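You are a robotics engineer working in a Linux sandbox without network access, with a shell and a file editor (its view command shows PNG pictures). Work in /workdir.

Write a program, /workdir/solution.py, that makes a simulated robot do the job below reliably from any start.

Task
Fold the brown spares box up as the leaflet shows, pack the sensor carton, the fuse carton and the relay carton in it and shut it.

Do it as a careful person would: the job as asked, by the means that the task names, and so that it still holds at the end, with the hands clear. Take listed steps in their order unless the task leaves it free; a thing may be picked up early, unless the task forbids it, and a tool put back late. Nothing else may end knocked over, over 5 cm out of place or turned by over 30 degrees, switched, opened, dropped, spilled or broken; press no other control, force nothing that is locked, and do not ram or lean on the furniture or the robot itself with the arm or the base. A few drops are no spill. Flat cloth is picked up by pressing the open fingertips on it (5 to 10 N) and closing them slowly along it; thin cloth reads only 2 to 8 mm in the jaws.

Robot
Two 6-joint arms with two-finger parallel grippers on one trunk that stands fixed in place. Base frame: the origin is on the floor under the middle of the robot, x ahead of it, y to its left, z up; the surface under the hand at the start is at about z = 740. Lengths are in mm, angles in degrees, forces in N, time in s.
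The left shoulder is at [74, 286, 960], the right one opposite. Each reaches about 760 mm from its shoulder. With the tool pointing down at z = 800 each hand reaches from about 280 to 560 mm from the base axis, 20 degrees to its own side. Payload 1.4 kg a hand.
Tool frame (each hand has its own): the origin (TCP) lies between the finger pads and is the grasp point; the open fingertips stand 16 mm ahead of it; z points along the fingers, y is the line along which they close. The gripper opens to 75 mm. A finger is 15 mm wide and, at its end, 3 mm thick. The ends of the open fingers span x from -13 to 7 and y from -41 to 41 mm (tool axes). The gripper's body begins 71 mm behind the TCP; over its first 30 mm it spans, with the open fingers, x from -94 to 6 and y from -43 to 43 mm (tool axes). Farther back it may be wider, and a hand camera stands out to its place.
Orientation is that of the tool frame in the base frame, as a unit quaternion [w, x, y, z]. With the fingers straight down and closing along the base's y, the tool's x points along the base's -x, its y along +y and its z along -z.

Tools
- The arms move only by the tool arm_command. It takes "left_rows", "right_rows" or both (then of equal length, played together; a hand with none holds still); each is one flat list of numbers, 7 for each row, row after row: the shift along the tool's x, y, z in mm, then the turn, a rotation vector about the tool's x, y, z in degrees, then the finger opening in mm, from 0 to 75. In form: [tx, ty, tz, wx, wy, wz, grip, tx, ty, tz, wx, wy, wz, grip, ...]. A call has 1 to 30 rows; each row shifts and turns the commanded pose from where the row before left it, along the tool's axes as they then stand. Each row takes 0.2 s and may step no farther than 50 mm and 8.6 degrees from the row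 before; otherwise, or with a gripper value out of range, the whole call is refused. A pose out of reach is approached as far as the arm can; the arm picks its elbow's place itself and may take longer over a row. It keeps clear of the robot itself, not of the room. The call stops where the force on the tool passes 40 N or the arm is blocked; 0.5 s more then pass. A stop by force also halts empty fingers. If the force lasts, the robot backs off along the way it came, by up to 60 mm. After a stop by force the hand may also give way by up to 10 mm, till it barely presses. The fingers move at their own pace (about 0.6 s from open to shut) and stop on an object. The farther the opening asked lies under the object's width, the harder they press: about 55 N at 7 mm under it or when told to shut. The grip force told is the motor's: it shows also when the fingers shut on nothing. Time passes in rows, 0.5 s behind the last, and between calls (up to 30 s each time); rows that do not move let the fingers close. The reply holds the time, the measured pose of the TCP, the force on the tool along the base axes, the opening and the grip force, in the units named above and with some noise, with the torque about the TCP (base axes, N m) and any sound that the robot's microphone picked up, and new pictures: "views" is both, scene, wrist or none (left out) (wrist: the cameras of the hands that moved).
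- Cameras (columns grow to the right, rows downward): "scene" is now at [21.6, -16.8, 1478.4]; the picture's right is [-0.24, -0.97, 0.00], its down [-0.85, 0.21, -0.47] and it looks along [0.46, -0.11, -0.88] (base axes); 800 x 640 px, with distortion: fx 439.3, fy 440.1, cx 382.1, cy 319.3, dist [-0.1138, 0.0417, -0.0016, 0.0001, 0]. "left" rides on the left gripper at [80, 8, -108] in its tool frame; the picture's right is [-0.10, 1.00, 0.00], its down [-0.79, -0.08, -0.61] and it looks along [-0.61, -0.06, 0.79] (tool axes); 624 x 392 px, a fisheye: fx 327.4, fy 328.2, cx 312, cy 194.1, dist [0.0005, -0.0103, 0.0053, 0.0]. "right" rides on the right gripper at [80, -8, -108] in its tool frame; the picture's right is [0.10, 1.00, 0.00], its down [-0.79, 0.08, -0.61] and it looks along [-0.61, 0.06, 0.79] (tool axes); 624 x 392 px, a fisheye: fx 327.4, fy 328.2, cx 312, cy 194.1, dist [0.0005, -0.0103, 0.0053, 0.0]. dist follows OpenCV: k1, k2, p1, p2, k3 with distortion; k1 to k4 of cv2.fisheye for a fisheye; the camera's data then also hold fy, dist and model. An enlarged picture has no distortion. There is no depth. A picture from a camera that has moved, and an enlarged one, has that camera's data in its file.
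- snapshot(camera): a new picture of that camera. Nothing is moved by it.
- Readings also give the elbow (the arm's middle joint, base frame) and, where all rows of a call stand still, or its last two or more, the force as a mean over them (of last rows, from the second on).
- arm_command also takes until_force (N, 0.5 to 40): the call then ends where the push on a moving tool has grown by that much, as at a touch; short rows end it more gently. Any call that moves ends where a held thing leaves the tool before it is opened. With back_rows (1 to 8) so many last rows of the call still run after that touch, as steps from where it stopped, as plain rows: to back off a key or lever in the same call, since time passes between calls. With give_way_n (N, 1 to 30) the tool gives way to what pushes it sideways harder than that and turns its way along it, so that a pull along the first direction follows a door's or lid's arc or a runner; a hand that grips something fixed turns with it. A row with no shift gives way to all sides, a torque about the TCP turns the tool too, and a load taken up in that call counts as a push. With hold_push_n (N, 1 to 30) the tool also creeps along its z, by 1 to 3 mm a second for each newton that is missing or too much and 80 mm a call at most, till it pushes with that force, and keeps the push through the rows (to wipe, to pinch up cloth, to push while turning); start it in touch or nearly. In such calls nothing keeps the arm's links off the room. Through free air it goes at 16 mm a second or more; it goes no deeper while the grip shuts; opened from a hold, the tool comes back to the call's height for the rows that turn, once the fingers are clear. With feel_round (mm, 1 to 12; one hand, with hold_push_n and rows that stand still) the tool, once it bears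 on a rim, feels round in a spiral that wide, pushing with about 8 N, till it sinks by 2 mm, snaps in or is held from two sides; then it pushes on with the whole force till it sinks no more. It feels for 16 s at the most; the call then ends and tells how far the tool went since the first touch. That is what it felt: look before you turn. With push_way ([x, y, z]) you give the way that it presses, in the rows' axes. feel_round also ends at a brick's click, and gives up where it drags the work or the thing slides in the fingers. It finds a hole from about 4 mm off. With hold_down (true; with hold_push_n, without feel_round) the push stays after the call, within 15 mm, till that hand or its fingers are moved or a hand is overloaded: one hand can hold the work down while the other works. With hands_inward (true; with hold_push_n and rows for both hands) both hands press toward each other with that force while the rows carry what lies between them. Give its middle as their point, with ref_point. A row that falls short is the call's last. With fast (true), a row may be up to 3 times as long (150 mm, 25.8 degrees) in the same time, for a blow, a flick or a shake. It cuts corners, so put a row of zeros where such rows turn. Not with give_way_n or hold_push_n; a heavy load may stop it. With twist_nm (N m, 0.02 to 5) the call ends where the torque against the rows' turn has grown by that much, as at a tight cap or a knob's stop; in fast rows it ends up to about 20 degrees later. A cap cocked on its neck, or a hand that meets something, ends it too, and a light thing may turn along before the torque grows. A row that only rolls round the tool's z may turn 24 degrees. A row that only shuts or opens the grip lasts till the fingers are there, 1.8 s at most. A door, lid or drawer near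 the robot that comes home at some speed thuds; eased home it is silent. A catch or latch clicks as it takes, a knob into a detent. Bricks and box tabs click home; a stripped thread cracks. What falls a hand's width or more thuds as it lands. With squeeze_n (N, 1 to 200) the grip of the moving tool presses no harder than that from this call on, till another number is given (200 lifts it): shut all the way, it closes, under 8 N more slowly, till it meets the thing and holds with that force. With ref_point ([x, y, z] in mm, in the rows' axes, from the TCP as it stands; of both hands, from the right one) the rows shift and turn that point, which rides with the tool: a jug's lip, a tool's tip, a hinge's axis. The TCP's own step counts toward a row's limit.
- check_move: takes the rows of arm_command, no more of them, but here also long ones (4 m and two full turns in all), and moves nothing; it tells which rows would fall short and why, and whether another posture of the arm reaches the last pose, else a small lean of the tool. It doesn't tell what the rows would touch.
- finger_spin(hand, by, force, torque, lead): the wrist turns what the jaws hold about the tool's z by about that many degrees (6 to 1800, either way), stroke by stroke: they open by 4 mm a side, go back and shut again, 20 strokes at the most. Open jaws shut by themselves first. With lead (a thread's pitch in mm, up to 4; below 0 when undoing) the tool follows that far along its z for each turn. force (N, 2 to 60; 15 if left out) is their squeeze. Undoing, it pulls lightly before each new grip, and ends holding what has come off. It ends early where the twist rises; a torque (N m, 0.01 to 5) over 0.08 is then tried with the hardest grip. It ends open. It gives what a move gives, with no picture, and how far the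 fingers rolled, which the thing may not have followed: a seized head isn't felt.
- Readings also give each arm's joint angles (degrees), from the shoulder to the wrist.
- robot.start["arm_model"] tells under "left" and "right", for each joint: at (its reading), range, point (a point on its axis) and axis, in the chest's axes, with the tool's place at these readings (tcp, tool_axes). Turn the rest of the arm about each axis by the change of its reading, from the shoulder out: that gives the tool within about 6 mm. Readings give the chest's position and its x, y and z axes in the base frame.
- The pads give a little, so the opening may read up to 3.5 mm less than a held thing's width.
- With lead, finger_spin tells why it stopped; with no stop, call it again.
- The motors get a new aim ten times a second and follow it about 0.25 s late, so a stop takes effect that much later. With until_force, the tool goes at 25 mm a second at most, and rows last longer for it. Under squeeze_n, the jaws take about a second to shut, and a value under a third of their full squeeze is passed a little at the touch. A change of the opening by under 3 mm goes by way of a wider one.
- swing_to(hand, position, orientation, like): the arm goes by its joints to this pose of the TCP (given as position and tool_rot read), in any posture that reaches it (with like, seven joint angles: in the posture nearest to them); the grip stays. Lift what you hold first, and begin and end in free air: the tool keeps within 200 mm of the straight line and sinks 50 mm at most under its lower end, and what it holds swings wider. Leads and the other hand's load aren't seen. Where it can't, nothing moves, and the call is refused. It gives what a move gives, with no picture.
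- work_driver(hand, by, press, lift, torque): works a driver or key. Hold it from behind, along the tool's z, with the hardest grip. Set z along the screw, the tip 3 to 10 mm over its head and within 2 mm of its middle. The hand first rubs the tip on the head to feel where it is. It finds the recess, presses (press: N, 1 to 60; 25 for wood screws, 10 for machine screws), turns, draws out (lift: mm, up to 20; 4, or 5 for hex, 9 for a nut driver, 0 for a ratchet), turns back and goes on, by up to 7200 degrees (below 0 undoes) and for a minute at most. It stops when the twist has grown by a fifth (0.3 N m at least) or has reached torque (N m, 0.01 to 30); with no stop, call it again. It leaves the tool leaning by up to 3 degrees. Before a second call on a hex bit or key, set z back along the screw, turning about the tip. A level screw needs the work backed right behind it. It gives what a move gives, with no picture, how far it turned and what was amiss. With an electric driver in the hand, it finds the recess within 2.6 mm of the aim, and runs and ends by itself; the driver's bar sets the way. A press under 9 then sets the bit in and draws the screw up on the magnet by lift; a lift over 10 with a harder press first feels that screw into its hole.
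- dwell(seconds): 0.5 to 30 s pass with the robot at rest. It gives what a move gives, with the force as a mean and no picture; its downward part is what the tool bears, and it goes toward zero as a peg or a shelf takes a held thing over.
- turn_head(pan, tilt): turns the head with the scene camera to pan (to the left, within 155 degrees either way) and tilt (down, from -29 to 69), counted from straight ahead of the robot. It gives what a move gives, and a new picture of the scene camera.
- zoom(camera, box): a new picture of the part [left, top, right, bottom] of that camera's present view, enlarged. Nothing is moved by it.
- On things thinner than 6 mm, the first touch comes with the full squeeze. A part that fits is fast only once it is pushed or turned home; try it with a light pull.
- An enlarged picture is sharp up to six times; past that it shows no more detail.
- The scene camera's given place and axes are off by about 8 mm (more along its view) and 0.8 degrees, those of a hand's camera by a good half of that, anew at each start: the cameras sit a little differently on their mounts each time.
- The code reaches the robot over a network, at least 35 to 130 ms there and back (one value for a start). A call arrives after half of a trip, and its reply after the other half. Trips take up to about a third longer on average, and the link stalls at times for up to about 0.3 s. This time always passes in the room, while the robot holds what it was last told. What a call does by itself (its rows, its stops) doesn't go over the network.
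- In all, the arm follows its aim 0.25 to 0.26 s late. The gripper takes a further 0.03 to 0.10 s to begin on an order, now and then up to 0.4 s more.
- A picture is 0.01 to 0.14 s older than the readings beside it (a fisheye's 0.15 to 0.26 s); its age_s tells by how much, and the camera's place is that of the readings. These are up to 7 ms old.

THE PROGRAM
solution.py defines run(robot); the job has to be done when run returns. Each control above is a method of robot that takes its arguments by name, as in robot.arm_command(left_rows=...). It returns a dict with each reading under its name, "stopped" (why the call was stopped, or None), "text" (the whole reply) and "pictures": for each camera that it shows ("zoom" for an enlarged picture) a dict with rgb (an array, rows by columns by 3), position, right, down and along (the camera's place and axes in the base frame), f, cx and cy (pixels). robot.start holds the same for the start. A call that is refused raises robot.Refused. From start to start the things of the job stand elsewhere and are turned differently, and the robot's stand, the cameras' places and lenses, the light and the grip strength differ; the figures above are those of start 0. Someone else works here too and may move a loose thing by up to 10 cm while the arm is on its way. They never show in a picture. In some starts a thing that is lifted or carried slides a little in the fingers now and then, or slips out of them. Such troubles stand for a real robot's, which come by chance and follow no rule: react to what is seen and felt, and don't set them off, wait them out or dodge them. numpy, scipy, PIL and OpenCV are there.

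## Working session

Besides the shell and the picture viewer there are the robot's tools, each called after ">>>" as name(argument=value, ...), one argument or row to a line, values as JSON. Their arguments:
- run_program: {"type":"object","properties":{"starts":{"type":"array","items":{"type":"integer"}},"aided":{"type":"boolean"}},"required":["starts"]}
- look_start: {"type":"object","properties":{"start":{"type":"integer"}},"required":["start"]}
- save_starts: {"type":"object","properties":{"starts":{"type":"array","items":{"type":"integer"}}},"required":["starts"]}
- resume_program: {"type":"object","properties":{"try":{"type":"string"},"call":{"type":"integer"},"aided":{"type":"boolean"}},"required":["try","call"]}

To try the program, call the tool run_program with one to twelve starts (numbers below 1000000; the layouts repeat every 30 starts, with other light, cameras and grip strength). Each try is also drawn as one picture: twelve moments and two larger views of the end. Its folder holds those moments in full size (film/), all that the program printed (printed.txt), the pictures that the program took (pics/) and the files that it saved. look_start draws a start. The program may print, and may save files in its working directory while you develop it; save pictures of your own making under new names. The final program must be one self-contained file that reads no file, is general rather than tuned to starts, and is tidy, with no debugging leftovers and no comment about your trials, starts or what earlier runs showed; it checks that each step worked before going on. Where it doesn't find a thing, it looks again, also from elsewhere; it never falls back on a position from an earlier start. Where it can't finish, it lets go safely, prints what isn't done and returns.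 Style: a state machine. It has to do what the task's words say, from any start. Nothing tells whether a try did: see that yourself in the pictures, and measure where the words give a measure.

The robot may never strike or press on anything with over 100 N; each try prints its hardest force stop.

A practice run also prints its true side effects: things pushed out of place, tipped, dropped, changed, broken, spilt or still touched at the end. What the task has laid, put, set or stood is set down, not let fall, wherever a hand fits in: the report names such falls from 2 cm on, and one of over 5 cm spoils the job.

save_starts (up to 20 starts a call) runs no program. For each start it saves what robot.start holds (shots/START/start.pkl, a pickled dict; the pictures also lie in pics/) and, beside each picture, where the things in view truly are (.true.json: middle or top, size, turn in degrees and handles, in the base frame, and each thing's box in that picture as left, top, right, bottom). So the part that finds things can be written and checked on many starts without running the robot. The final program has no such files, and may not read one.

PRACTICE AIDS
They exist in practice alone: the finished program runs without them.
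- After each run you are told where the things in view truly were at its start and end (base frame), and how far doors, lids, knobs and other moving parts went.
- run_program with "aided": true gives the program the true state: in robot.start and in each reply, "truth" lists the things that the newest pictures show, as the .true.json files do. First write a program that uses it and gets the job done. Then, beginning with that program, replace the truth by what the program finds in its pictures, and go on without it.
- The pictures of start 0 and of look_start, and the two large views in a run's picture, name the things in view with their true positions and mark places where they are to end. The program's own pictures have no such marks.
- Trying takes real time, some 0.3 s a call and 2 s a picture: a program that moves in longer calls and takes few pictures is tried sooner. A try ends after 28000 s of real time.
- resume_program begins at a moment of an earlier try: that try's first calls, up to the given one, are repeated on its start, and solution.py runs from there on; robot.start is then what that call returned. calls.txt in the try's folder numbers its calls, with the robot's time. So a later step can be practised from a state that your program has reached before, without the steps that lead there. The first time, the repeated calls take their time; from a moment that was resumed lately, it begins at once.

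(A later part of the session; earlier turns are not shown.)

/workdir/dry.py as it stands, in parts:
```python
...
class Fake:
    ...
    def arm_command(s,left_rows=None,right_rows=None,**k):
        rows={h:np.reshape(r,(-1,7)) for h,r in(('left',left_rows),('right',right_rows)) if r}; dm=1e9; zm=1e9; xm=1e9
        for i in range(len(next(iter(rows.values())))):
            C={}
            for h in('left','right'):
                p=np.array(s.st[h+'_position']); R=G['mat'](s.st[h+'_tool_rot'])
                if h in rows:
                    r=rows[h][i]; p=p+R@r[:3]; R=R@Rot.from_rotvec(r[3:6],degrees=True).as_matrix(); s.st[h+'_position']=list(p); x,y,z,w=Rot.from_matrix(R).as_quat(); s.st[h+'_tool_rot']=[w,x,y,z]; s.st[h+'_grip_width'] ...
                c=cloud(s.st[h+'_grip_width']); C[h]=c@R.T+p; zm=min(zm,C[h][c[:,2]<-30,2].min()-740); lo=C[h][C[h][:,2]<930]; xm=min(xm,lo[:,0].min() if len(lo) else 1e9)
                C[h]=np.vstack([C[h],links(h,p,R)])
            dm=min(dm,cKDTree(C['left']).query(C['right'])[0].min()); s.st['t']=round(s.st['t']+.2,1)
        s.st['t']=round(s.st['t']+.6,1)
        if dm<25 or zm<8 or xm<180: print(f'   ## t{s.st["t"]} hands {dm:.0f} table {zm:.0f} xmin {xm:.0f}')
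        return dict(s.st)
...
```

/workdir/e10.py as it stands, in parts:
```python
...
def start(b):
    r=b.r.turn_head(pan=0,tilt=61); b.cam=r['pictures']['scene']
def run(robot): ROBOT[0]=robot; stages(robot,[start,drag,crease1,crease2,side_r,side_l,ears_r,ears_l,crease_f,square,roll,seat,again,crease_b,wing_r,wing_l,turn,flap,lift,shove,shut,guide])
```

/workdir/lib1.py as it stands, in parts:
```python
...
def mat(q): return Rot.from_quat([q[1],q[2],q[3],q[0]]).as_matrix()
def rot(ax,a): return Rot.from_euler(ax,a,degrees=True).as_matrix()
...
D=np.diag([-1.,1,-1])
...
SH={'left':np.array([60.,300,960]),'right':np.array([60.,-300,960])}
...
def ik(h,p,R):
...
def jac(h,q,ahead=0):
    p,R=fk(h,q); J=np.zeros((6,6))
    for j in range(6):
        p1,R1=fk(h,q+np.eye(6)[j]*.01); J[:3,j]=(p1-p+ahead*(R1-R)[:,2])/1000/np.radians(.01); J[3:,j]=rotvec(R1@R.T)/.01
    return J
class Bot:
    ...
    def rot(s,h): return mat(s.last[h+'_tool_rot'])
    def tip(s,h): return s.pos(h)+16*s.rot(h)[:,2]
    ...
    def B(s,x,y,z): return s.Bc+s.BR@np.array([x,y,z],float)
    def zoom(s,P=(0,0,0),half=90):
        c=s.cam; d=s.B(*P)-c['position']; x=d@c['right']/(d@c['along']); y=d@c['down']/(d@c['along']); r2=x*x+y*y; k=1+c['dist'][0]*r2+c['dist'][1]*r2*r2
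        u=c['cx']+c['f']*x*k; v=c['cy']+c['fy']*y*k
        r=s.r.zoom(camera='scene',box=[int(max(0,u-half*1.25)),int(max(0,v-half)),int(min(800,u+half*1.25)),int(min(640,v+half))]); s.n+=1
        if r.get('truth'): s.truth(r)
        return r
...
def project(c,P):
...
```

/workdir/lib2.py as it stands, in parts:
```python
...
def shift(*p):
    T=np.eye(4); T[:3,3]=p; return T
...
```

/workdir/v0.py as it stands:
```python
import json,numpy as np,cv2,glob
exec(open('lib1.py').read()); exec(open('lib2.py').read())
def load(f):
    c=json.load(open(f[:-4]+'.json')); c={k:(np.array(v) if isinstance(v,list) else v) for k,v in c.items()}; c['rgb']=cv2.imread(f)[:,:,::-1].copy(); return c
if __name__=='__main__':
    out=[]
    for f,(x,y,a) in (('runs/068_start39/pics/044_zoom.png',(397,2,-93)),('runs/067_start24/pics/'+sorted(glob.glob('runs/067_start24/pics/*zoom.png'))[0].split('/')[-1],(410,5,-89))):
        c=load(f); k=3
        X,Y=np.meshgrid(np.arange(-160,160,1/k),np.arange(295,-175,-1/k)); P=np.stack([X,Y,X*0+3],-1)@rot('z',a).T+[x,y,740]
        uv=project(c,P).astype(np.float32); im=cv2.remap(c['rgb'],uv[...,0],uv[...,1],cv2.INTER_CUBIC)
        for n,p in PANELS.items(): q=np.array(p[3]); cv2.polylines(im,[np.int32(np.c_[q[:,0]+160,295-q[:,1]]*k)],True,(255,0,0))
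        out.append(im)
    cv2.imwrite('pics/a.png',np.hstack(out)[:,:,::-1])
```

View /workdir/pics/a.png

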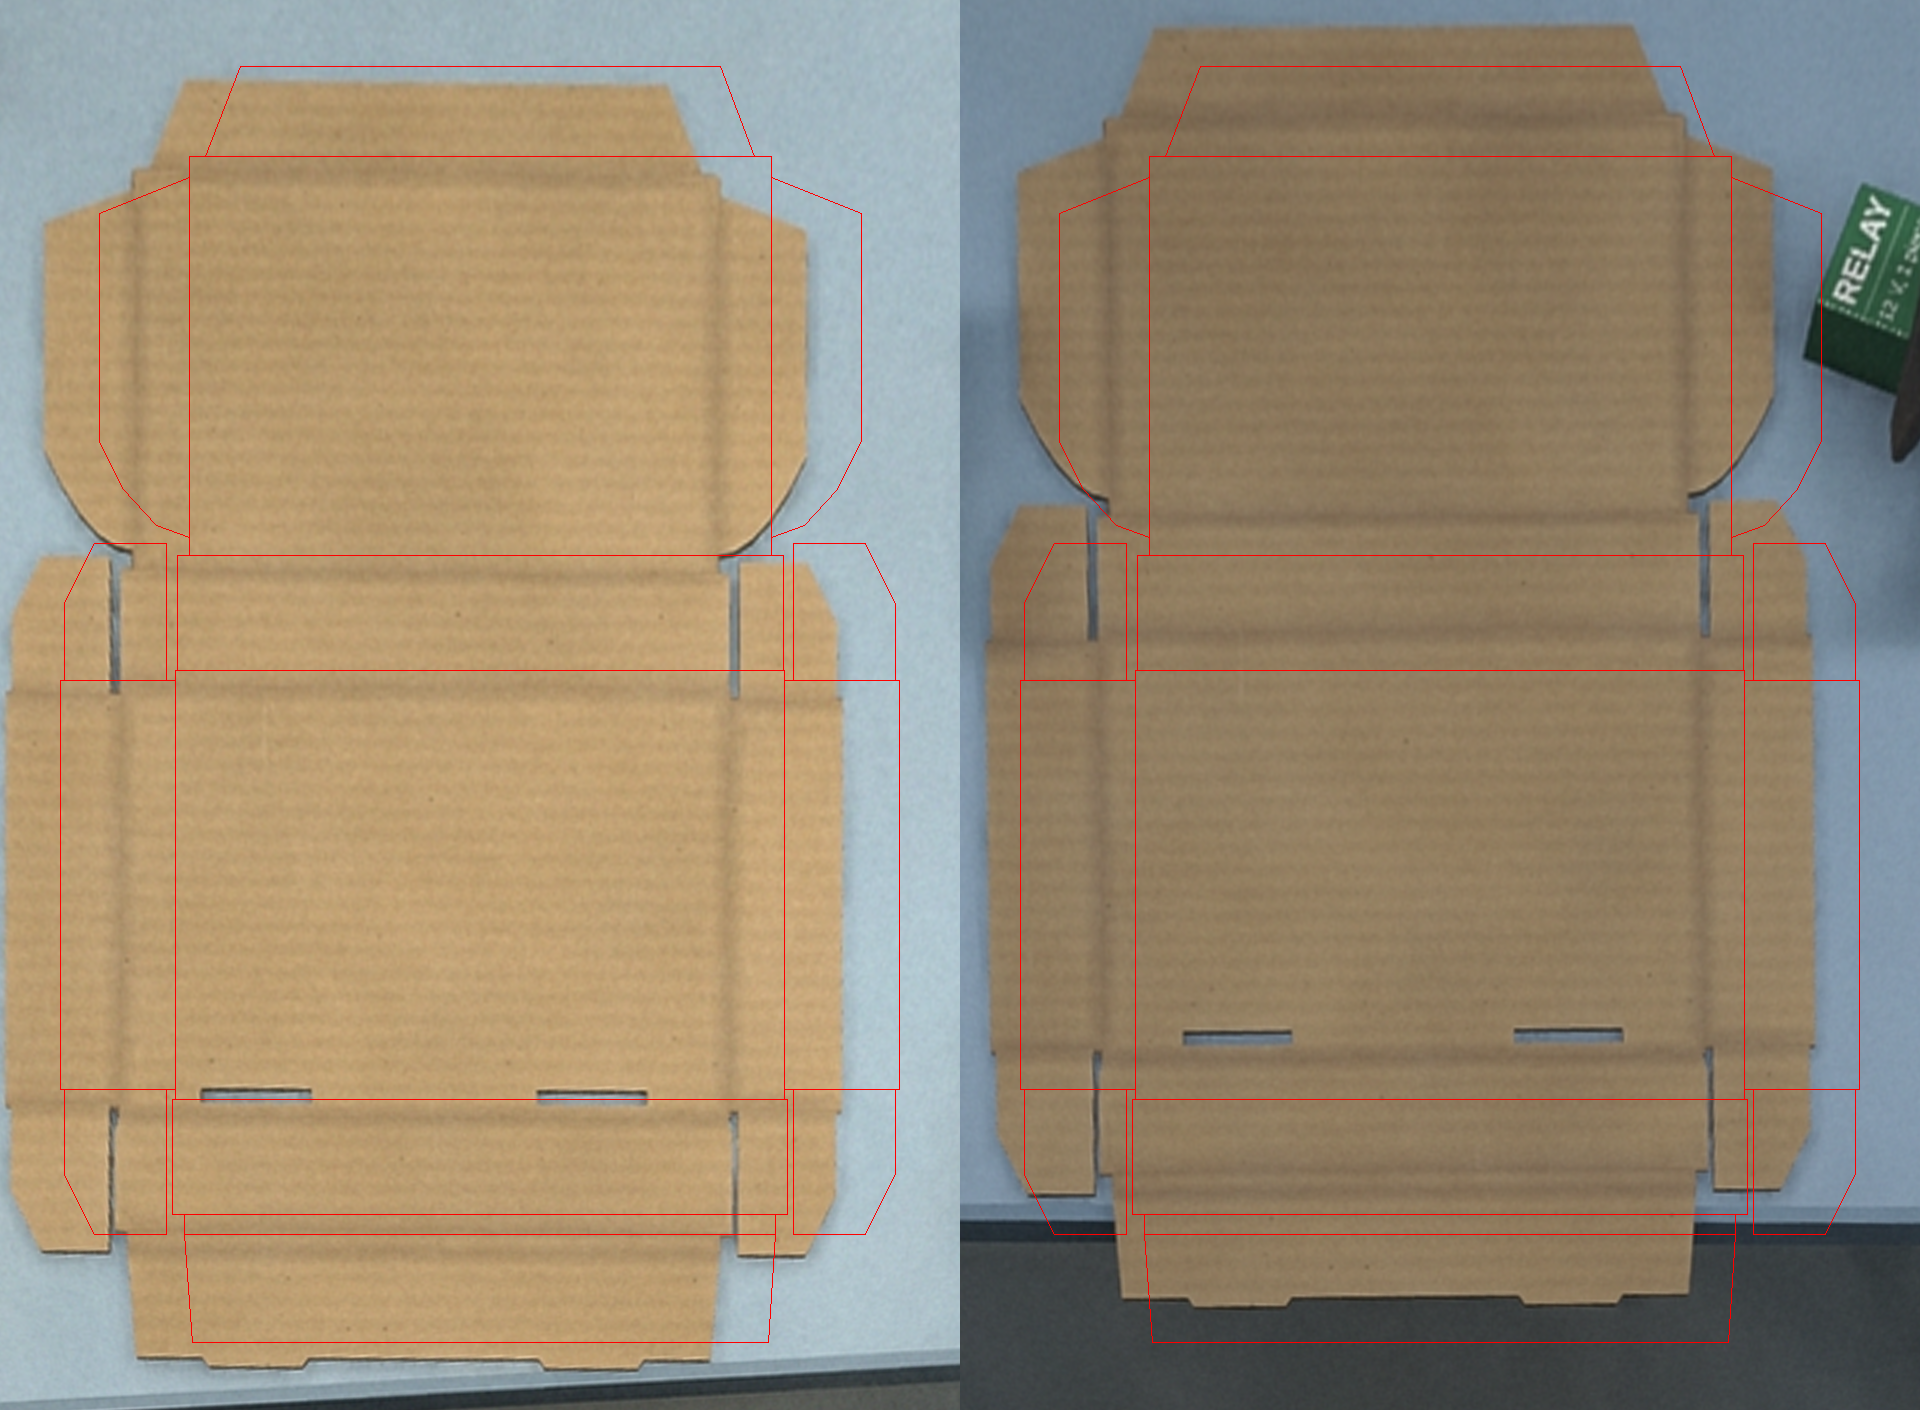

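```bash
cd /workdir && cat > v1.py <<'EOF'
from v0 import *
import pickle,sys
from scipy.optimize import least_squares
from scipy.ndimage import map_coordinates,uniform_filter1d
HALF=[[(0,273),(80.5,273),(91.5,243)],[(98,236),(127,224.5),(127,148),(119,133),(110,122.5),(103,118)],[(128.5,114),(138.2,94),(138.2,70)],[(139.8,68),(139.8,-68)],[(138.2,-70),(138.2,-96.5),(128.5,-116.5),(105.5,-116.5)],[(98.5,-120),(96,-152.5),(74,-152.5)],[(70,-155.5),(41,-155.5)],[(37,-152.5),(0,-152.5)]]
P=[];N=[]
for l in HALF:
    for a,b in zip(l,l[1:]):
        a,b=np.array(a),np.array(b); L=np.linalg.norm(b-a); k=max(1,int(L/4)); t=(b-a)/L
        for u in (np.arange(k)+.5)/k:
            for s in(1,-1): P.append([*((a+(b-a)*u)*[s,1]),0]); N.append([-t[1]*s,t[0],0])
P=np.array(P);N=np.array(N)
def fr(R,p): T=np.eye(4);T[:3,:3]=R;T[:3,3]=p;return T
def tw(x): return fr(cv2.Rodrigues(np.radians(np.array(x[3:],float)))[0],x[:3])
def campose(c): return fr(np.stack([c['right'],c['down'],c['along']],1),c['position'])
def proj(c,T,X): return project({**c,'position':T[:3,3],'right':T[:3,0],'down':T[:3,1],'along':T[:3,2]},X)
def prep(c):
    rgb=cv2.GaussianBlur(c['rgb'].astype(np.float32),(0,0),.8); d=rgb[...,0]-rgb[...,2]; w=d/(rgb.sum(2)+30)
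    card=np.median(w[w>.09]); tab=np.median(w[w<card-.2]); mid=tab+.36*(card-tab)
    c['d']=d; c['e']=np.interp(w,[tab+.02,mid-.015,mid+.04,card-.05],[-1,0,0,1]).astype(np.float32); c['lv']=(card,tab)
def edges(c,T,rng):
    X=P.copy(); X[:,2]=np.where(((T[:3,3]-P)*N).sum(1)>0,0,3)
    u=proj(c,T,X); t=proj(c,T,X+np.cross([0,0,1],N))-u; n=np.c_[-t[:,1],t[:,0]]; n/=np.linalg.norm(n,axis=1)[:,None]; n*=np.sign(((proj(c,T,X+N)-u)*n).sum(1))[:,None]
    th=np.abs(((proj(c,T,P+[0,0,3])-u)*n).sum(1))
    s=np.arange(-rng-12,rng+12.1,.5); q=(u[:,None]+s[None,:,None]*n[:,None]).astype(np.float32)
    e=cv2.remap(c['e'],q[...,0],q[...,1],cv2.INTER_LINEAR); d=cv2.remap(c['rgb'][...,2].astype(np.float32),q[...,0],q[...,1],cv2.INTER_LINEAR)
    es=uniform_filter1d(e,5,axis=1); i=np.arange(len(s))
    inn=np.take_along_axis(es,np.clip(i[None]-5-np.int32(2*th)[:,None],0,None),1); out=es[:,np.clip(i+5,0,len(s)-1)]
    g=uniform_filter1d(np.gradient(d,axis=1),3,axis=1); sc=np.where((inn>.5)&(out<-.4)&(np.abs(s)<=rng),g,0); j=sc.argmax(1); k=np.where(sc.max(1)>1)[0]; j=j[k]
    a,b,cc=g[k,j-1],g[k,j],g[k,j+1]; off=s[j]+.5*np.clip((a-cc)/(2*(a-2*b+cc)-1e-6),-1,1)
    return X[k],u[k]+off[:,None]*n[k],n[k]
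def fit(c,pose,x0,sig,rs=(40,25,12,5,3)):
    x=np.array(x0,float)
    for r in rs:
        X,u,n=edges(c,pose(x),r); sp=max(.5,r/8)
        def f(x): e=((proj(c,pose(x),X)-u)*n).sum(1)/sp; return np.r_[np.sign(e)*np.sqrt(4*np.log1p(e*e/4)),x/sig]
        o=least_squares(f,x,x_scale=sig); x=o.x
    return x,np.sqrt(np.diag(np.linalg.inv(o.jac.T@o.jac))),(X,u,n),np.median(np.abs(((proj(c,pose(x),X)-u)*n).sum(1)))
if __name__=='__main__':
  for st,(bx,by,ba) in ((9,(399,0,-93)),(24,(410,5,-89)),(26,(410,7,-91))):
    R=f'runs/067_start{st}/pics/'; S=pickle.load(open(f'shots/{st}/start.pkl','rb')); B=np.linalg.inv(fr(rot('z',ba),[bx,by,740])); z=sorted(glob.glob(R+'*zoom.png'))[0]; n0=int(z[-12:-9])-2; ims=[]; D=[]
    c=load(z); prep(c); T=B@campose(c); x,s,E,m=fit(c,lambda x:T@tw(x),np.zeros(6),np.array([5,5,10,.6,.6,.6])); print(st,'scene',x,s,len(E[0]),round(m,2),c['lv'])
    for h in SH:
        M=np.linalg.inv(fr(mat(S[h+'_tool_rot']),S[h+'_position']))@campose({k:np.array(v) for k,v in S['pictures'][h].items()})
        for f in sorted(glob.glob(R+f'*{h}.png')):
            if int(f.split('/')[-1][:3])<n0: continue
            c=load(f); prep(c); T=campose(c); tool=T@np.linalg.inv(M); T=B@T; tip=(B@tool@[0,0,16,1])[:3]
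            pose=lambda x:shift(*tip)@tw(x)@shift(*-tip)@T
            x,s,E,m=fit(c,pose,np.zeros(6),np.array([8,8,8,4,4,4.])); q=ik(h,tool[:3,3],tool[:3,:3]); D.append((h,f,q,M,E,tool))
            print(h[0],f[-14:-4].split('/')[-1][:3],'tip',tip.round(),'q',q.round(),'| d',x,'+-',s[:3],len(E[0]),round(m,2))
            im=c['rgb'].copy()
            for p in proj(c,pose(x),P): cv2.circle(im,tuple(np.int32(p)),1,(255,0,0),-1)
            for p in E[1]: cv2.circle(im,tuple(np.int32(p)),1,(0,255,0),-1)
            ims.append(im)
    pickle.dump((B,D),open(f'/tmp/cal{st}.pkl','wb'))
    ims+=[ims[0]*0]*(-len(ims)%4); cv2.imwrite(f'pics/c{st}.png',cv2.resize(np.vstack([np.hstack(ims[i:i+4]) for i in range(0,len(ims),4)]),None,fx=.75,fy=.75,interpolation=cv2.INTER_AREA)[:,:,::-1])
EOF
time python3 v1.py
```

```text
9 scene [  4.7 -13.2   3.8   0.9   0.1   0.3] [1.1 0.6 0.2 0.  0.1 0. ] 302 0.17 (np.float32(0.17555387), np.float32(-0.029502925))
l 021 tip [-177.   60.  127.] q [ -8.  45.  66.  67. -20.  -6.] | d [-0.6  9.1 -1.3 -1.2 -1.3  1.4] +- [0.1 0.5 0.6] 165 0.17
l 024 tip [-148.   34.   25.] q [-18.  49.  81.  48.  -6. -15.] | d [-5.6  1.8  1.7 -3.2 -0.5  1.5] +- [0.2 0.9 1.5] 96 0.12
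l 027 tip [-154.    8.   39.] q [ -1.  48.  96.  37. -50.   2.] | d [-1.   5.6  4.7 -3.2 -1.4  1.4] +- [1.6 1.1 2. ] 122 0.11
l 030 tip [-108.    6.   38.] q [-13.  43.  96.  34. -33. -12.] | d [-4.1  4.4  3.1 -3.4 -0.9  1.3] +- [0.4 0.7 2. ] 130 0.12
l 032 tip [-135.   88.   40.] q [-17.  49.  77.  42.  -7. -20.] | d [-6.9  0.5 -0.2 -3.2 -0.9  1.5] +- [0.1 0.5 0.6] 116 0.15
l 035 tip [-136.  -93.   39.] q [-40.  17. 132.  28.  -1.  98.] | d [-9.  -4.8 -1.5 -4.5  1.6  1.3] +- [0.4 0.7 1.2] 96 0.18
l 038 tip [-146.   85.   89.] q [ -9.  68.  37.  84. -38.  44.] | d [ 0.4  4.8 -1.3 -1.6 -1.2  0.3] +- [0.2 0.3 0.3] 176 0.19
l 041 tip [-310.  -17.  205.] q [  3.  11.  96.  62. -12.  45.] | d [ 5.6  6.5 -1.7 -1.1 -2.4  0.9] +- [0.2 0.5 0.4] 259 0.11
l 044 tip [-101.   43.   74.] q [-39.  24. 127. -14.  26.  10.] | d [-3.3  5.3 -8.2 -2.8  0.2 -0.6] +- [0.1 0.5 0.3] 165 0.19
l 047 tip [-306.    6.  132.] q [  1.  17. 106.  44. -10.  42.] | d [ 5.5  7.6 -1.  -0.7 -2.   1.6] +- [0.2 0.5 0.3] 240 0.11
l 050 tip [-230.  -80.    8.] q [-29.  17. 164. -28.   9.  95.] | d [-5.9  2.4 -7.6 -2.3  0.3  1.2] +- [0.6 0.8 0.5] 205 0.1
l 053 tip [-342.   15.  122.] q [  7.  21. 102.  45. -11.  41.] | d [ 5.3  7.4 -2.9 -0.9 -2.5  0.7] +- [0.3 0.6 0.4] 224 0.11
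l 056 tip [-122.    4.   29.] q [-22.  27. 121.   6. -13.  12.] | d [-27.3   1.5  -1.4  -3.1  -1.2   0.2] +- [0.1 0.2 0.1] 201 0.16
r 021 tip [177.  60. 128.] q [ 7. 38. 78. 60. 20. 11.] | d [ 3.8  0.5  3.9  1.8 -0.  -0.9] +- [0.1 0.5 0.6] 170 0.15
r 024 tip [149.  35.  27.] q [17. 45. 89. 44.  5. 21.] | d [ 4.2 -5.6  8.2  0.4 -0.3 -1.1] +- [0.1 0.8 1.4] 102 0.11
r 027 tip [153.   8.  40.] q [  1.  42. 108.  25.  49.   6.] | d [ 8.  -7.9  3.6 -0.4 -0.4 -0.3] +- [2.  1.3 2.3] 128 0.09
r 030 tip [110.   7.  39.] q [ 13.  39. 105.  27.  31.  19.] | d [ 7.8 -6.3  6.6 -0.2 -0.3 -0.7] +- [0.2 0.7 0.9] 136 0.11
r 032 tip [137.  89.  41.] q [16. 45. 85. 38.  6. 25.] | d [ 4.6 -8.4  8.3  0.2  0.1 -1.3] +- [0.1 0.5 0.5] 123 0.12
r 035 tip [137. -92.  40.] q [ 44.  17. 132.  28.  -0. -88.] | d [ 8.2  0.1  9.9  0.7 -0.7 -1.4] +- [0.3 0.7 1.3] 116 0.12
r 038 tip [147.  82.  94.] q [  7.  58.  55.  74.  40. -36.] | d [ 9.6 -0.1 -1.2  2.7 -0.7  1.4] +- [0.1 0.3 0.2] 197 0.15
r 041 tip [106.  45.  83.] q [ 40.  22. 126.  -8. -31.  -1.] | d [  2.4 -11.1   4.5   0.6   1.4  -0.4] +- [0.1 0.5 0.3] 174 0.12
r 044 tip [317. -23. 206.] q [ -5.   3. 105.  61.  12. -39.] | d [ 7.2  1.6  6.   2.4 -0.1 -1. ] +- [0.2 0.6 0.5] 269 0.09
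r 047 tip [ 194. -162.   64.] q [ 44. -20. 161.  19.   2. -71.] | d [ 7.4 -0.2  9.3  0.8  0.8 -1.3] +- [0.4 0.2 0.5] 227 0.1
r 050 tip [341. -15. 154.] q [-10.   8. 111.  51.  13. -40.] | d [ 7.1 -2.3  6.   1.7 -0.2 -0.7] +- [0.3 0.5 0.4] 251 0.09
r 053 tip [ 124. -117.   27.] q [ 29.  18. 136.  13.  17.   0.] | d [ 6.6 -4.4  5.8  0.8  0.  -0.9] +- [0.2 0.1 0.2] 195 0.14
r 056 tip [342.  -2. 152.] q [-10.  10. 110.  50.  13. -40.] | d [-17.4 -13.   14.6   1.1   0.   -1.5] +- [0.2 0.5 0.4] 260 0.11
24 scene [  7.   -3.5 -18.7  -1.    0.5   0.4] [1.  0.7 0.2 0.  0.1 0. ] 252 0.21 (np.float32(0.123517595), np.float32(-0.08879402))
l 011 tip [-176.   61.  129.] q [ -7.  43.  69.  64. -20.  -8.] | d [-0.1  7.6 -5.7 -0.5  0.3  0. ] +- [0.1 0.5 0.6] 170 0.17
l 014 tip [-149.   35.   25.] q [-17.  48.  83.  46.  -6. -18.] | d [-4.8  4.1 -1.2 -1.9  0.9 -0.1] +- [0.2 0.9 1.7] 91 0.12
l 017 tip [-153.   12.   38.] q [ -0.  47. 100.  32. -50.  -2.] | d [ 3.6  3.  -4.  -2.   0.   0.2] +- [1.7 1.1 1.9] 120 0.11
l 020 tip [-110.    7.   39.] q [-12.  42.  99.  32. -32. -15.] | d [-2.6  3.  -2.5 -2.2  0.8  0. ] +- [0.4 0.7 2. ] 132 0.17
l 022 tip [-136.   90.   40.] q [-15.  48.  78.  41.  -7. -22.] | d [-6.8 -0.5 -3.  -2.4  0.9  0.5] +- [0.1 0.5 0.6] 115 0.16
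l 025 tip [-137.  -92.   38.] q [-40.  18. 131.  28.  -0.  94.] | d [-6.8 -4.1 -6.8 -2.3  1.4  0.1] +- [0.7 1.  2. ] 74 0.11
l 028 tip [-149.   85.   90.] q [ -7.  67.  38.  84. -40.  40.] | d [ 5.1  2.4 -2.6  1.2  0.4 -2.8] +- [0.3 0.3 0.4] 162 0.13
l 031 tip [-317.  -21.  204.] q [  5.   9.  99.  62. -11.  40.] | d [ 3.7  5.7 -5.9 -0.5 -0.5 -0. ] +- [0.3 0.6 0.6] 210 0.11
l 034 tip [-107.   42.   72.] q [-38.  25. 125. -10.  28.   4.] | d [-4.2  5.3 -4.6 -1.5  1.6 -0.2] +- [0.1 0.5 0.3] 167 0.18
l 037 tip [-311.   -2.  130.] q [  3.  15. 109.  45. -10.  38.] | d [ 3.3  2.8 -4.5 -1.2 -0.3  0. ] +- [0.3 0.5 0.5] 191 0.12
l 040 tip [-232.  -91.    4.] q [-33.  17. 163. -23.  14.  84.] | d [-6.9  2.6 -5.9 -0.8  1.8  0.7] +- [0.6 0.9 0.6] 199 0.11
l 043 tip [-235.  -82.    6.] q [-26.  14. 158. -14.   5.  81.] | d [-0.1  2.1 -7.4 -2.9 -1.1  1.7] +- [0.5 0.3 0.4] 183 0.12
r 011 tip [179.  60. 130.] q [ 8. 45. 65. 66. 20.  8.] | d [ 4.4  0.8  4.6 -0.3  1.7  1.7] +- [0.1 0.5 0.7] 176 0.17
r 014 tip [148.  35.  27.] q [18. 50. 79. 49.  6. 17.] | d [ 6.2 -3.3  7.5 -2.1  1.3  1.9] +- [0.2 0.9 1.5] 107 0.13
r 017 tip [156.  10.  41.] q [ 2. 48. 96. 35. 49.  1.] | d [ 8.4 -4.1  6.7 -1.   1.7  1.2] +- [2.1 1.3 2.3] 130 0.14
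r 020 tip [110.   6.  37.] q [13. 44. 96. 33. 32. 15.] | d [ 9.7 -6.2  7.6 -1.9  1.3  1.7] +- [0.5 0.7 1.8] 136 0.13
r 022 tip [136.  88.  40.] q [17. 50. 75. 43.  7. 22.] | d [ 8.1 -9.6  5.5 -2.6  0.8  1.7] +- [0.1 0.5 0.6] 128 0.15
r 025 tip [137. -94.  41.] q [ 41.  18. 130.  29.   0. -96.] | d [15.3  4.   8.4 -3.8 -1.8  1.6] +- [0.5 1.2 2.2] 75 0.12
r 028 tip [147.  83.  90.] q [  9.  69.  34.  85.  38. -42.] | d [11.  -1.5  0.8 -0.4  1.4  3.1] +- [0.3 0.4 0.5] 160 0.19
r 031 tip [104.  42.  74.] q [ 39.  25. 125. -13. -27.  -8.] | d [ 9.8 -5.3 -6.7 -2.8 -1.6  3. ] +- [0.1 0.6 0.3] 182 0.14
r 034 tip [315. -21. 205.] q [ -3.  10.  97.  62.  11. -43.] | d [ 5.   2.3  2.6 -0.6  1.6  2.1] +- [0.3 0.6 0.6] 208 0.12
r 037 tip [ 201. -170.   59.] q [ 36. -18. 162.  18.   5. -87.] | d [11.7  5.3  1.3 -2.1 -0.1  2. ] +- [1.  0.3 1.3] 127 0.08
r 040 tip [336. -13. 158.] q [ -7.  14. 103.  53.  12. -44.] | d [ 3.7 -1.   3.7 -1.1  1.8  2.3] +- [0.4 0.6 0.6] 192 0.1
r 043 tip [311. -26. 112.] q [ -3.  18. 109.  47.  13. -41.] | d [-4.  -8.  -1.9 -2.4  2.1  2.7] +- [0.4 0.5 0.5] 178 0.15
26 scene [-1.9  6.8  3.7 -0.5  0.   0.8] [1.1 0.7 0.3 0.  0.1 0. ] 251 0.22 (np.float32(0.13162695), np.float32(-0.07667799))
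l 013 tip [-178.   62.  134.] q [ -7.  45.  64.  68. -20.  -6.] | d [-1.9  3.9 -2.9  2.   2.2 -0.8] +- [0.1 0.5 0.6] 173 0.14
l 016 tip [-148.   33.   26.] q [-17.  49.  81.  48.  -5. -16.] | d [-3.8 -3.6  4.7 -0.1  2.5 -1.2] +- [0.2 0.8 1.6] 96 0.1
l 019 tip [-155.    9.   40.] q [ -0.  48.  96.  36. -50.   1.] | d [-1.7 -6.  -2.4 -0.5  2.3 -1. ] +- [1.5 1.1 1.8] 130 0.09
l 021 tip [-110.    7.   39.] q [-12.  43.  96.  34. -32. -13.] | d [-3.9 -4.4  0.2  0.   2.4 -1. ] +- [0.2 0.6 0.8] 135 0.15
l 024 tip [-135.   88.   40.] q [-15.  50.  76.  42.  -7. -20.] | d [-4.3 -7.9  2.7 -0.3  2.6 -0.3] +- [0.1 0.5 0.6] 118 0.12
l 026 tip [-137.  -95.   39.] q [-39.  17. 132.  28.  -1.  98.] | d [-10.9   2.9   9.1  -0.4   3.6  -0.7] +- [0.5 1.1 2.3] 76 0.1
l 029 tip [-147.   75.   94.] q [ -7.  68.  35.  87. -39.  43.] | d [-4.4  1.5 -6.1  1.8  1.9 -2.3] +- [0.3 0.4 0.5] 170 0.15
l 032 tip [-312.  -18.  205.] q [  4.  11.  96.  62. -12.  44.] | d [-3.9  3.2  0.4  1.   1.7 -0.9] +- [0.3 0.6 0.6] 211 0.11
l 035 tip [-101.   43.   76.] q [-38.  25. 126. -14.  27.   9.] | d [-5.6 -5.1  0.2  0.5  2.4 -0.1] +- [0.1 0.5 0.3] 180 0.13
l 038 tip [-307.    5.  133.] q [  2.  16. 107.  44. -10.  41.] | d [-0.6  3.1  2.   1.6  1.8 -0. ] +- [0.3 0.5 0.5] 198 0.11
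l 041 tip [-221.  -95.   -3.] q [-31.  20. 165. -30.   9.  94.] | d [-10.4   7.    7.2   0.7   1.5   1.2] +- [0.5 0.7 0.5] 225 0.12
l 043 tip [-222.  -81.    3.] q [-22.  15. 155. -11.  -3.  86.] | d [-6.8  4.9  3.5 -1.7 -0.   1.8] +- [0.5 0.3 0.3] 200 0.08
r 013 tip [177.  61. 126.] q [ 8. 44. 69. 64. 20. 10.] | d [ 1.3  5.6 -6.4  0.3 -1.5  1.3] +- [0.1 0.5 0.6] 171 0.16
r 016 tip [149.  33.  24.] q [18. 49. 82. 47.  6. 19.] | d [ 6.5  2.2  1.1 -1.2 -2.3  1.6] +- [0.3 0.8 1.9] 90 0.09
r 019 tip [153.   9.  40.] q [  2.  46. 101.  30.  49.   5.] | d [ 1.7  1.1 -3.7 -0.8 -1.9  1. ] +- [2.  1.3 2.3] 125 0.1
r 021 tip [109.   7.  40.] q [14. 42. 98. 31. 32. 18.] | d [ 4.7  2.  -6.  -0.7 -1.8  1. ] +- [0.2 0.7 0.8] 132 0.12
r 024 tip [137.  87.  40.] q [17. 48. 78. 41.  6. 24.] | d [ 7.2 -0.4 -1.9 -1.2 -2.3  0.8] +- [0.1 0.5 0.6] 113 0.11
r 026 tip [136. -94.  40.] q [ 42.  19. 129.  29.   0. -92.] | d [ 6.   2.  -4.7 -1.1 -2.6  1.2] +- [0.5 1.1 2. ] 69 0.06
r 029 tip [147.  83.  93.] q [  8.  67.  37.  83.  40. -37.] | d [-0.4  6.3 -6.9  1.2 -1.   2.1] +- [0.3 0.3 0.4] 161 0.12
r 032 tip [109.  45.  75.] q [ 38.  26. 123.  -9. -29.  -4.] | d [ 4.3  4.7 -1.3 -0.5 -3.   1. ] +- [0.1 0.5 0.3] 170 0.14
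r 035 tip [318. -24. 202.] q [ -3.   8. 100.  62.  12. -39.] | d [-0.9  5.4 -2.8 -0.2 -1.   1.4] +- [0.3 0.6 0.6] 212 0.1
r 038 tip [ 192. -168.   60.] q [ 42. -15. 160.  17.   4. -77.] | d [ 4.7  4.7 -4.9 -0.6 -2.3  0.8] +- [0.7 0.3 1. ] 136 0.08
r 041 tip [347.  -3. 157.] q [ -9.  15. 102.  53.  13. -38.] | d [-5.6  0.2 -4.4 -0.2 -1.2  4.1] +- [0.3 0.6 0.6] 196 0.09
r 043 tip [300. -22. 110.] q [ -3.  18. 110.  46.  14. -30.] | d [-11.6   2.3  -3.7  -0.8  -0.6   2.4] +- [0.3 0.4 0.5] 188 0.14
real	0m7.139s
user	0m6.866s
sys	0m0.264s
```

```bash
cd /workdir && cat > v2.py <<'EOF'
from v1 import *
def apex(c,M,g):
    out=[]; grey=cv2.GaussianBlur(c['rgb'].max(2).astype(np.float32),(0,0),.6)
    for s in(1,-1):
        u,v=np.int32(proj(c,M,np.array([6,s*(g/2+1),15.5]))); w=cv2.resize(grey[v-30:v+50,u-35:u+35],None,fx=4,fy=4,interpolation=cv2.INTER_CUBIC)
        t=(np.percentile(w,3)+np.median(w))/2; n,l,st,_=cv2.connectedComponentsWithStats(np.uint8(w<t)); k=1+st[1:,4].argmax(); y,x=np.nonzero(l==k); m=y<y.min()+10
        out.append([u-35+(x[m].mean()+.5)/4-.5,v-30+(y.min()+.5)/4-.5])
    return np.array(out)
def mount(S,h): return np.linalg.inv(fr(mat(S[h+'_tool_rot']),S[h+'_position']))@campose({k:np.array(v) for k,v in S['pictures'][h].items()})
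AP=np.array([[6.,38.5,15.5],[6,-38.5,15.5]])
def cal(c,M,AP=AP):
    a=apex(c,M,75); sig=np.array([2.5,2.5,4,.3,.3,.3])
    o=least_squares(lambda x:np.r_[(proj(c,M@tw(x),AP)-a).ravel()/.5,x/sig],np.zeros(6)); return o.x,o.fun[:4]*.5
if __name__=='__main__':
  for h in SH:
    X=[]
    for st in range(30):
        S=pickle.load(open(f'shots/{st}/start.pkl','rb')); c=load(f'shots/{st}/pics/000_{h}.png'); M=mount(S,h); x,r=cal(c,M); print(h,st,M[:3,3],x,r); 
        if abs(r).max()<2: X.append(x)
    print(np.median(X,0),np.mean(X,0),np.std(X,0))
EOF
python3 v2.py
```

```text
left 0 [  80.1    7.7 -108.1] [-1.9  2.1  3.4 -0.1 -0.1  0.1] [-0.   0.1  0.  -0.1]
left 1 [  79.8    8.2 -107.9] [-4.4 -3.8  8.2  0.1 -0.2  0.3] [-0.1  0.3  0.  -0.3]
left 2 [  79.9    7.5 -108.3] [ 0.3 -0.9  8.6  0.   0.   0. ] [-0.1  0.   0.1 -0. ]
left 3 [  79.6    8.1 -108.3] [-0.4 -3.4  3.8  0.1 -0.  -0.1] [-0.1 -0.1  0.1  0. ]
left 4 [  80.     8.1 -108. ] [ 4.6 -3.1  5.6  0.1  0.2  0.2] [-0.   0.1  0.1 -0.2]
left 5 [  79.5    7.6 -108.6] [ 1.  -0.5 12.8  0.   0.   0.2] [-0.1  0.2  0.1 -0.2]
left 6 [  79.4    7.8 -108.1] [-2.6 -4.4  1.5  0.2 -0.2  0.7] [-0.   0.6 -0.1 -0.7]
left 7 [  80.1    7.5 -108.3] [ 0.7  2.1  6.  -0.1  0.1 -0.2] [-0.1 -0.1  0.1  0.2]
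left 8 [  79.3    8.1 -108. ] [-2.6  5.5  5.9 -0.2 -0.1  0. ] [-0.1  0.1  0.   0. ]
left 9 [  80.     7.8 -108.1] [ 0.3  2.2  7.3 -0.1  0.1 -0.3] [-0.1 -0.2  0.1  0.3]
left 10 [  79.5    8.  -108.1] [ 0.3 -0.5 -1.7  0.  -0.   0.4] [ 0.1  0.4 -0.1 -0.4]
left 11 [  79.8    8.2 -107.9] [-0.1  0.3  9.8 -0.  -0.   0. ] [-0.1  0.1  0.1 -0. ]
left 12 [  79.9    7.5 -108.4] [ 0.9 -1.5  2.   0.   0.1 -0.3] [-0.  -0.3  0.1  0.3]
left 13 [  79.5    7.9 -108.4] [-3.9 -2.6 -5.8  0.1 -0.2  0.1] [ 0.   0.  -0.1 -0.1]
left 14 [  79.2    8.  -108. ] [ 0.3 -1.  -3.9  0.   0.  -0. ] [ 0.1 -0.  -0.   0. ]
left 15 [  80.1    7.4 -107.8] [-5.5 -0.9  0.4  0.  -0.2 -0.1] [-0.1 -0.  -0.   0. ]
left 16 [  79.3    7.9 -108.4] [ 0.1 -0.6  2.6  0.  -0.   0.3] [-0.   0.2  0.  -0.3]
left 17 [  79.7    7.9 -108.4] [-0.6 -7.1  7.4  0.2 -0.  -0.1] [-0.1 -0.2  0.1  0. ]
left 18 [  80.3    7.7 -108.3] [-3.7 -3.3 -0.6  0.1 -0.1 -0.2] [-0.  -0.2 -0.   0.2]
left 19 [  79.9    8.3 -108. ] [ 2.6  1.9 -1.6 -0.   0.   0.6] [ 0.1  0.5 -0.1 -0.5]
left 20 [  80.2    7.5 -108.2] [-1.1 -0.6  5.8  0.  -0.  -0. ] [-0.1 -0.   0.1 -0. ]
left 21 [  79.6    8.2 -108.4] [-1.7 -1.2 -0.9  0.  -0.1  0. ] [-0.  0. -0. -0.]
left 22 [  79.8    8.1 -108.1] [ 0.2 -0.9 11.1  0.   0.  -0.1] [-0.1 -0.1  0.1  0.1]
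left 23 [  79.5    7.4 -108.4] [-1.2 -0.2  0.1 -0.  -0.  -0.2] [-0.  -0.1  0.   0.1]
left 24 [  80.1    7.6 -108.1] [ 1.2  0.5  9.5 -0.   0.   0.1] [-0.1  0.1  0.1 -0.1]
left 25 [  79.6    7.6 -108.2] [ 2.5  4.3  4.4 -0.2  0.1 -0.1] [-0.  -0.1  0.1  0.2]
left 26 [  80.3    8.1 -108.1] [ 0.3 -1.4 -0.5  0.1  0.   0.1] [ 0.   0.1 -0.  -0.1]
left 27 [  79.9    7.6 -108.2] [-2.1  3.8 12.5 -0.1 -0.1  0.2] [-0.1  0.2  0.1 -0.2]
left 28 [  79.1    7.7 -108.4] [ 2.3  0.7 -5.7 -0.   0.1  0.2] [ 0.1  0.2 -0.1 -0.2]
left 29 [  80.1    7.4 -108. ] [-1.  -0.4  4.1  0.  -0.   0. ] [-0.1  0.   0.  -0. ]
[-0.  -0.6  4.   0.  -0.   0. ] [-0.5 -0.5  3.7  0.  -0.   0.1] [2.2 2.6 5.  0.1 0.1 0.2]
right 0 [  80.1   -7.6 -108. ] [-0.9  2.3 -0.4 -0.1  0.  -0.3] [ 0.  -0.3 -0.   0.3]
right 1 [  79.5   -7.3 -107.7] [-0.3 -1.2 11.4  0.  -0.   0. ] [-0.1 -0.   0.1 -0. ]
right 2 [  80.5   -7.9 -107.8] [ 0.9 -1.2  2.1  0.  -0.   0.4] [-0.1  0.4  0.1 -0.4]
right 3 [  80.1   -7.5 -107.8] [-3.6 -2.   7.9  0.1 -0.1 -0.4] [-0.1 -0.4  0.   0.3]
right 4 [  79.6   -7.5 -107.8] [ 3.4 -1.8 -2.6  0.1  0.2 -0.3] [ 0.1 -0.3 -0.   0.3]
right 5 [  80.    -8.6 -107.6] [-2.4  5.8 -1.7 -0.2 -0.1 -0.1] [ 0.1 -0.1 -0.1  0.2]
right 6 [  79.7   -8.1 -107.7] [ 2.4 -0.6  5.1  0.   0.1 -0.1] [-0.  -0.1  0.1  0.1]
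right 7 [  80.    -7.8 -107.8] [ 5.8  0.6  9.6 -0.   0.2  0.1] [-0.1  0.1  0.2 -0.1]
right 8 [  79.1   -8.  -107.8] [ 4.1 -1.2  4.   0.   0.1  0.2] [-0.   0.1  0.1 -0.1]
right 9 [  79.8   -7.5 -107.8] [ 2.8 -0.5 13.   0.   0.2 -1. ] [-0.  -0.9  0.1  0.9]
right 10 [  79.4   -7.8 -107.9] [-5.  -3.2 -3.4  0.1 -0.2 -0.2] [ 0.  -0.2 -0.1  0.1]
right 11 [  80.    -7.9 -107.8] [-1.3 -1.4  6.3  0.  -0.  -0.1] [-0.1 -0.1  0.1  0.1]
right 12 [  80.3   -8.  -107.6] [ 4.7  0.6  1.5 -0.   0.2 -0.2] [ 0.1 -0.2  0.   0.2]
right 13 [  79.5   -7.8 -107.8] [ 2.1  3.3 -3.   0.   0.4 -2.4] [ 0.4 -2.3 -0.3  2.3]
right 14 [  79.4   -7.7 -107.7] [-3.5 -1.8  7.1  0.1 -0.1 -0.1] [-0.1 -0.1  0.1  0.1]
right 15 [  80.2   -7.9 -107.7] [-3.1  1.5 12.7 -0.1 -0.2  0.3] [-0.2  0.3  0.1 -0.2]
right 16 [  79.    -7.8 -108. ] [-2.5  0.1 -1.4 -0.  -0.1 -0. ] [-0. -0. -0.  0.]
right 17 [  79.4   -7.9 -107.8] [ 2.2 -4.1  3.2  0.1  0.1  0.1] [-0.   0.1  0.1 -0.1]
right 18 [  80.5   -8.2 -107.7] [ 2.2 -1.7  5.   0.   0.1  0.2] [-0.1  0.1  0.1 -0.2]
right 19 [  79.3   -7.2 -108.1] [-0.4 -1.   3.9  0.  -0.   0. ] [-0.1  0.   0.1 -0. ]
right 20 [  80.1   -8.1 -107.8] [ 0.9  2.4  4.9 -0.1  0.1 -0.3] [-0.  -0.2  0.   0.3]
right 21 [  79.4   -7.4 -107.9] [-1.1 -4.   8.8  0.1 -0.  -0.1] [-0.1 -0.1  0.1  0. ]
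right 22 [  79.6   -7.6 -107.7] [ 6.   2.1 11.8 -0.1  0.2 -0. ] [-0.1 -0.   0.2  0.1]
right 23 [  79.5   -8.  -107.8] [-1.2  1.3  8.9 -0.1 -0.1 -0. ] [-0.1  0.   0.1  0. ]
right 24 [  80.2   -7.6 -107.9] [ 0.1 -0.5 -5.3  0.  -0.   0.2] [ 0.1  0.2 -0.1 -0.2]
right 25 [  79.7   -8.3 -108. ] [ 5.5 -0.7  5.7  0.   0.2  0. ] [-0.  -0.   0.1  0. ]
right 26 [  80.2   -7.2 -107.7] [-1.5  0.6  5.6 -0.  -0.1  0.2] [-0.1  0.2  0.1 -0.2]
right 27 [  79.9   -8.1 -107.9] [ 1.6 -0.2  5.3  0.   0.1 -0.4] [-0.  -0.4  0.1  0.4]
right 28 [  79.2   -8.4 -107.7] [-2.1  0.9  0.9 -0.  -0.1  0. ] [-0.  0. -0. -0.]
right 29 [  79.7   -7.6 -107. ] [-0.6 -4.3 -8.6  0.2 -0.  -0. ] [ 0.1 -0.1 -0.1 -0. ]
[-0.3 -0.6  5.   0.  -0.  -0. ] [ 0.4 -0.5  4.2  0.   0.  -0.1] [3.  2.1 5.4 0.1 0.1 0.3]
```

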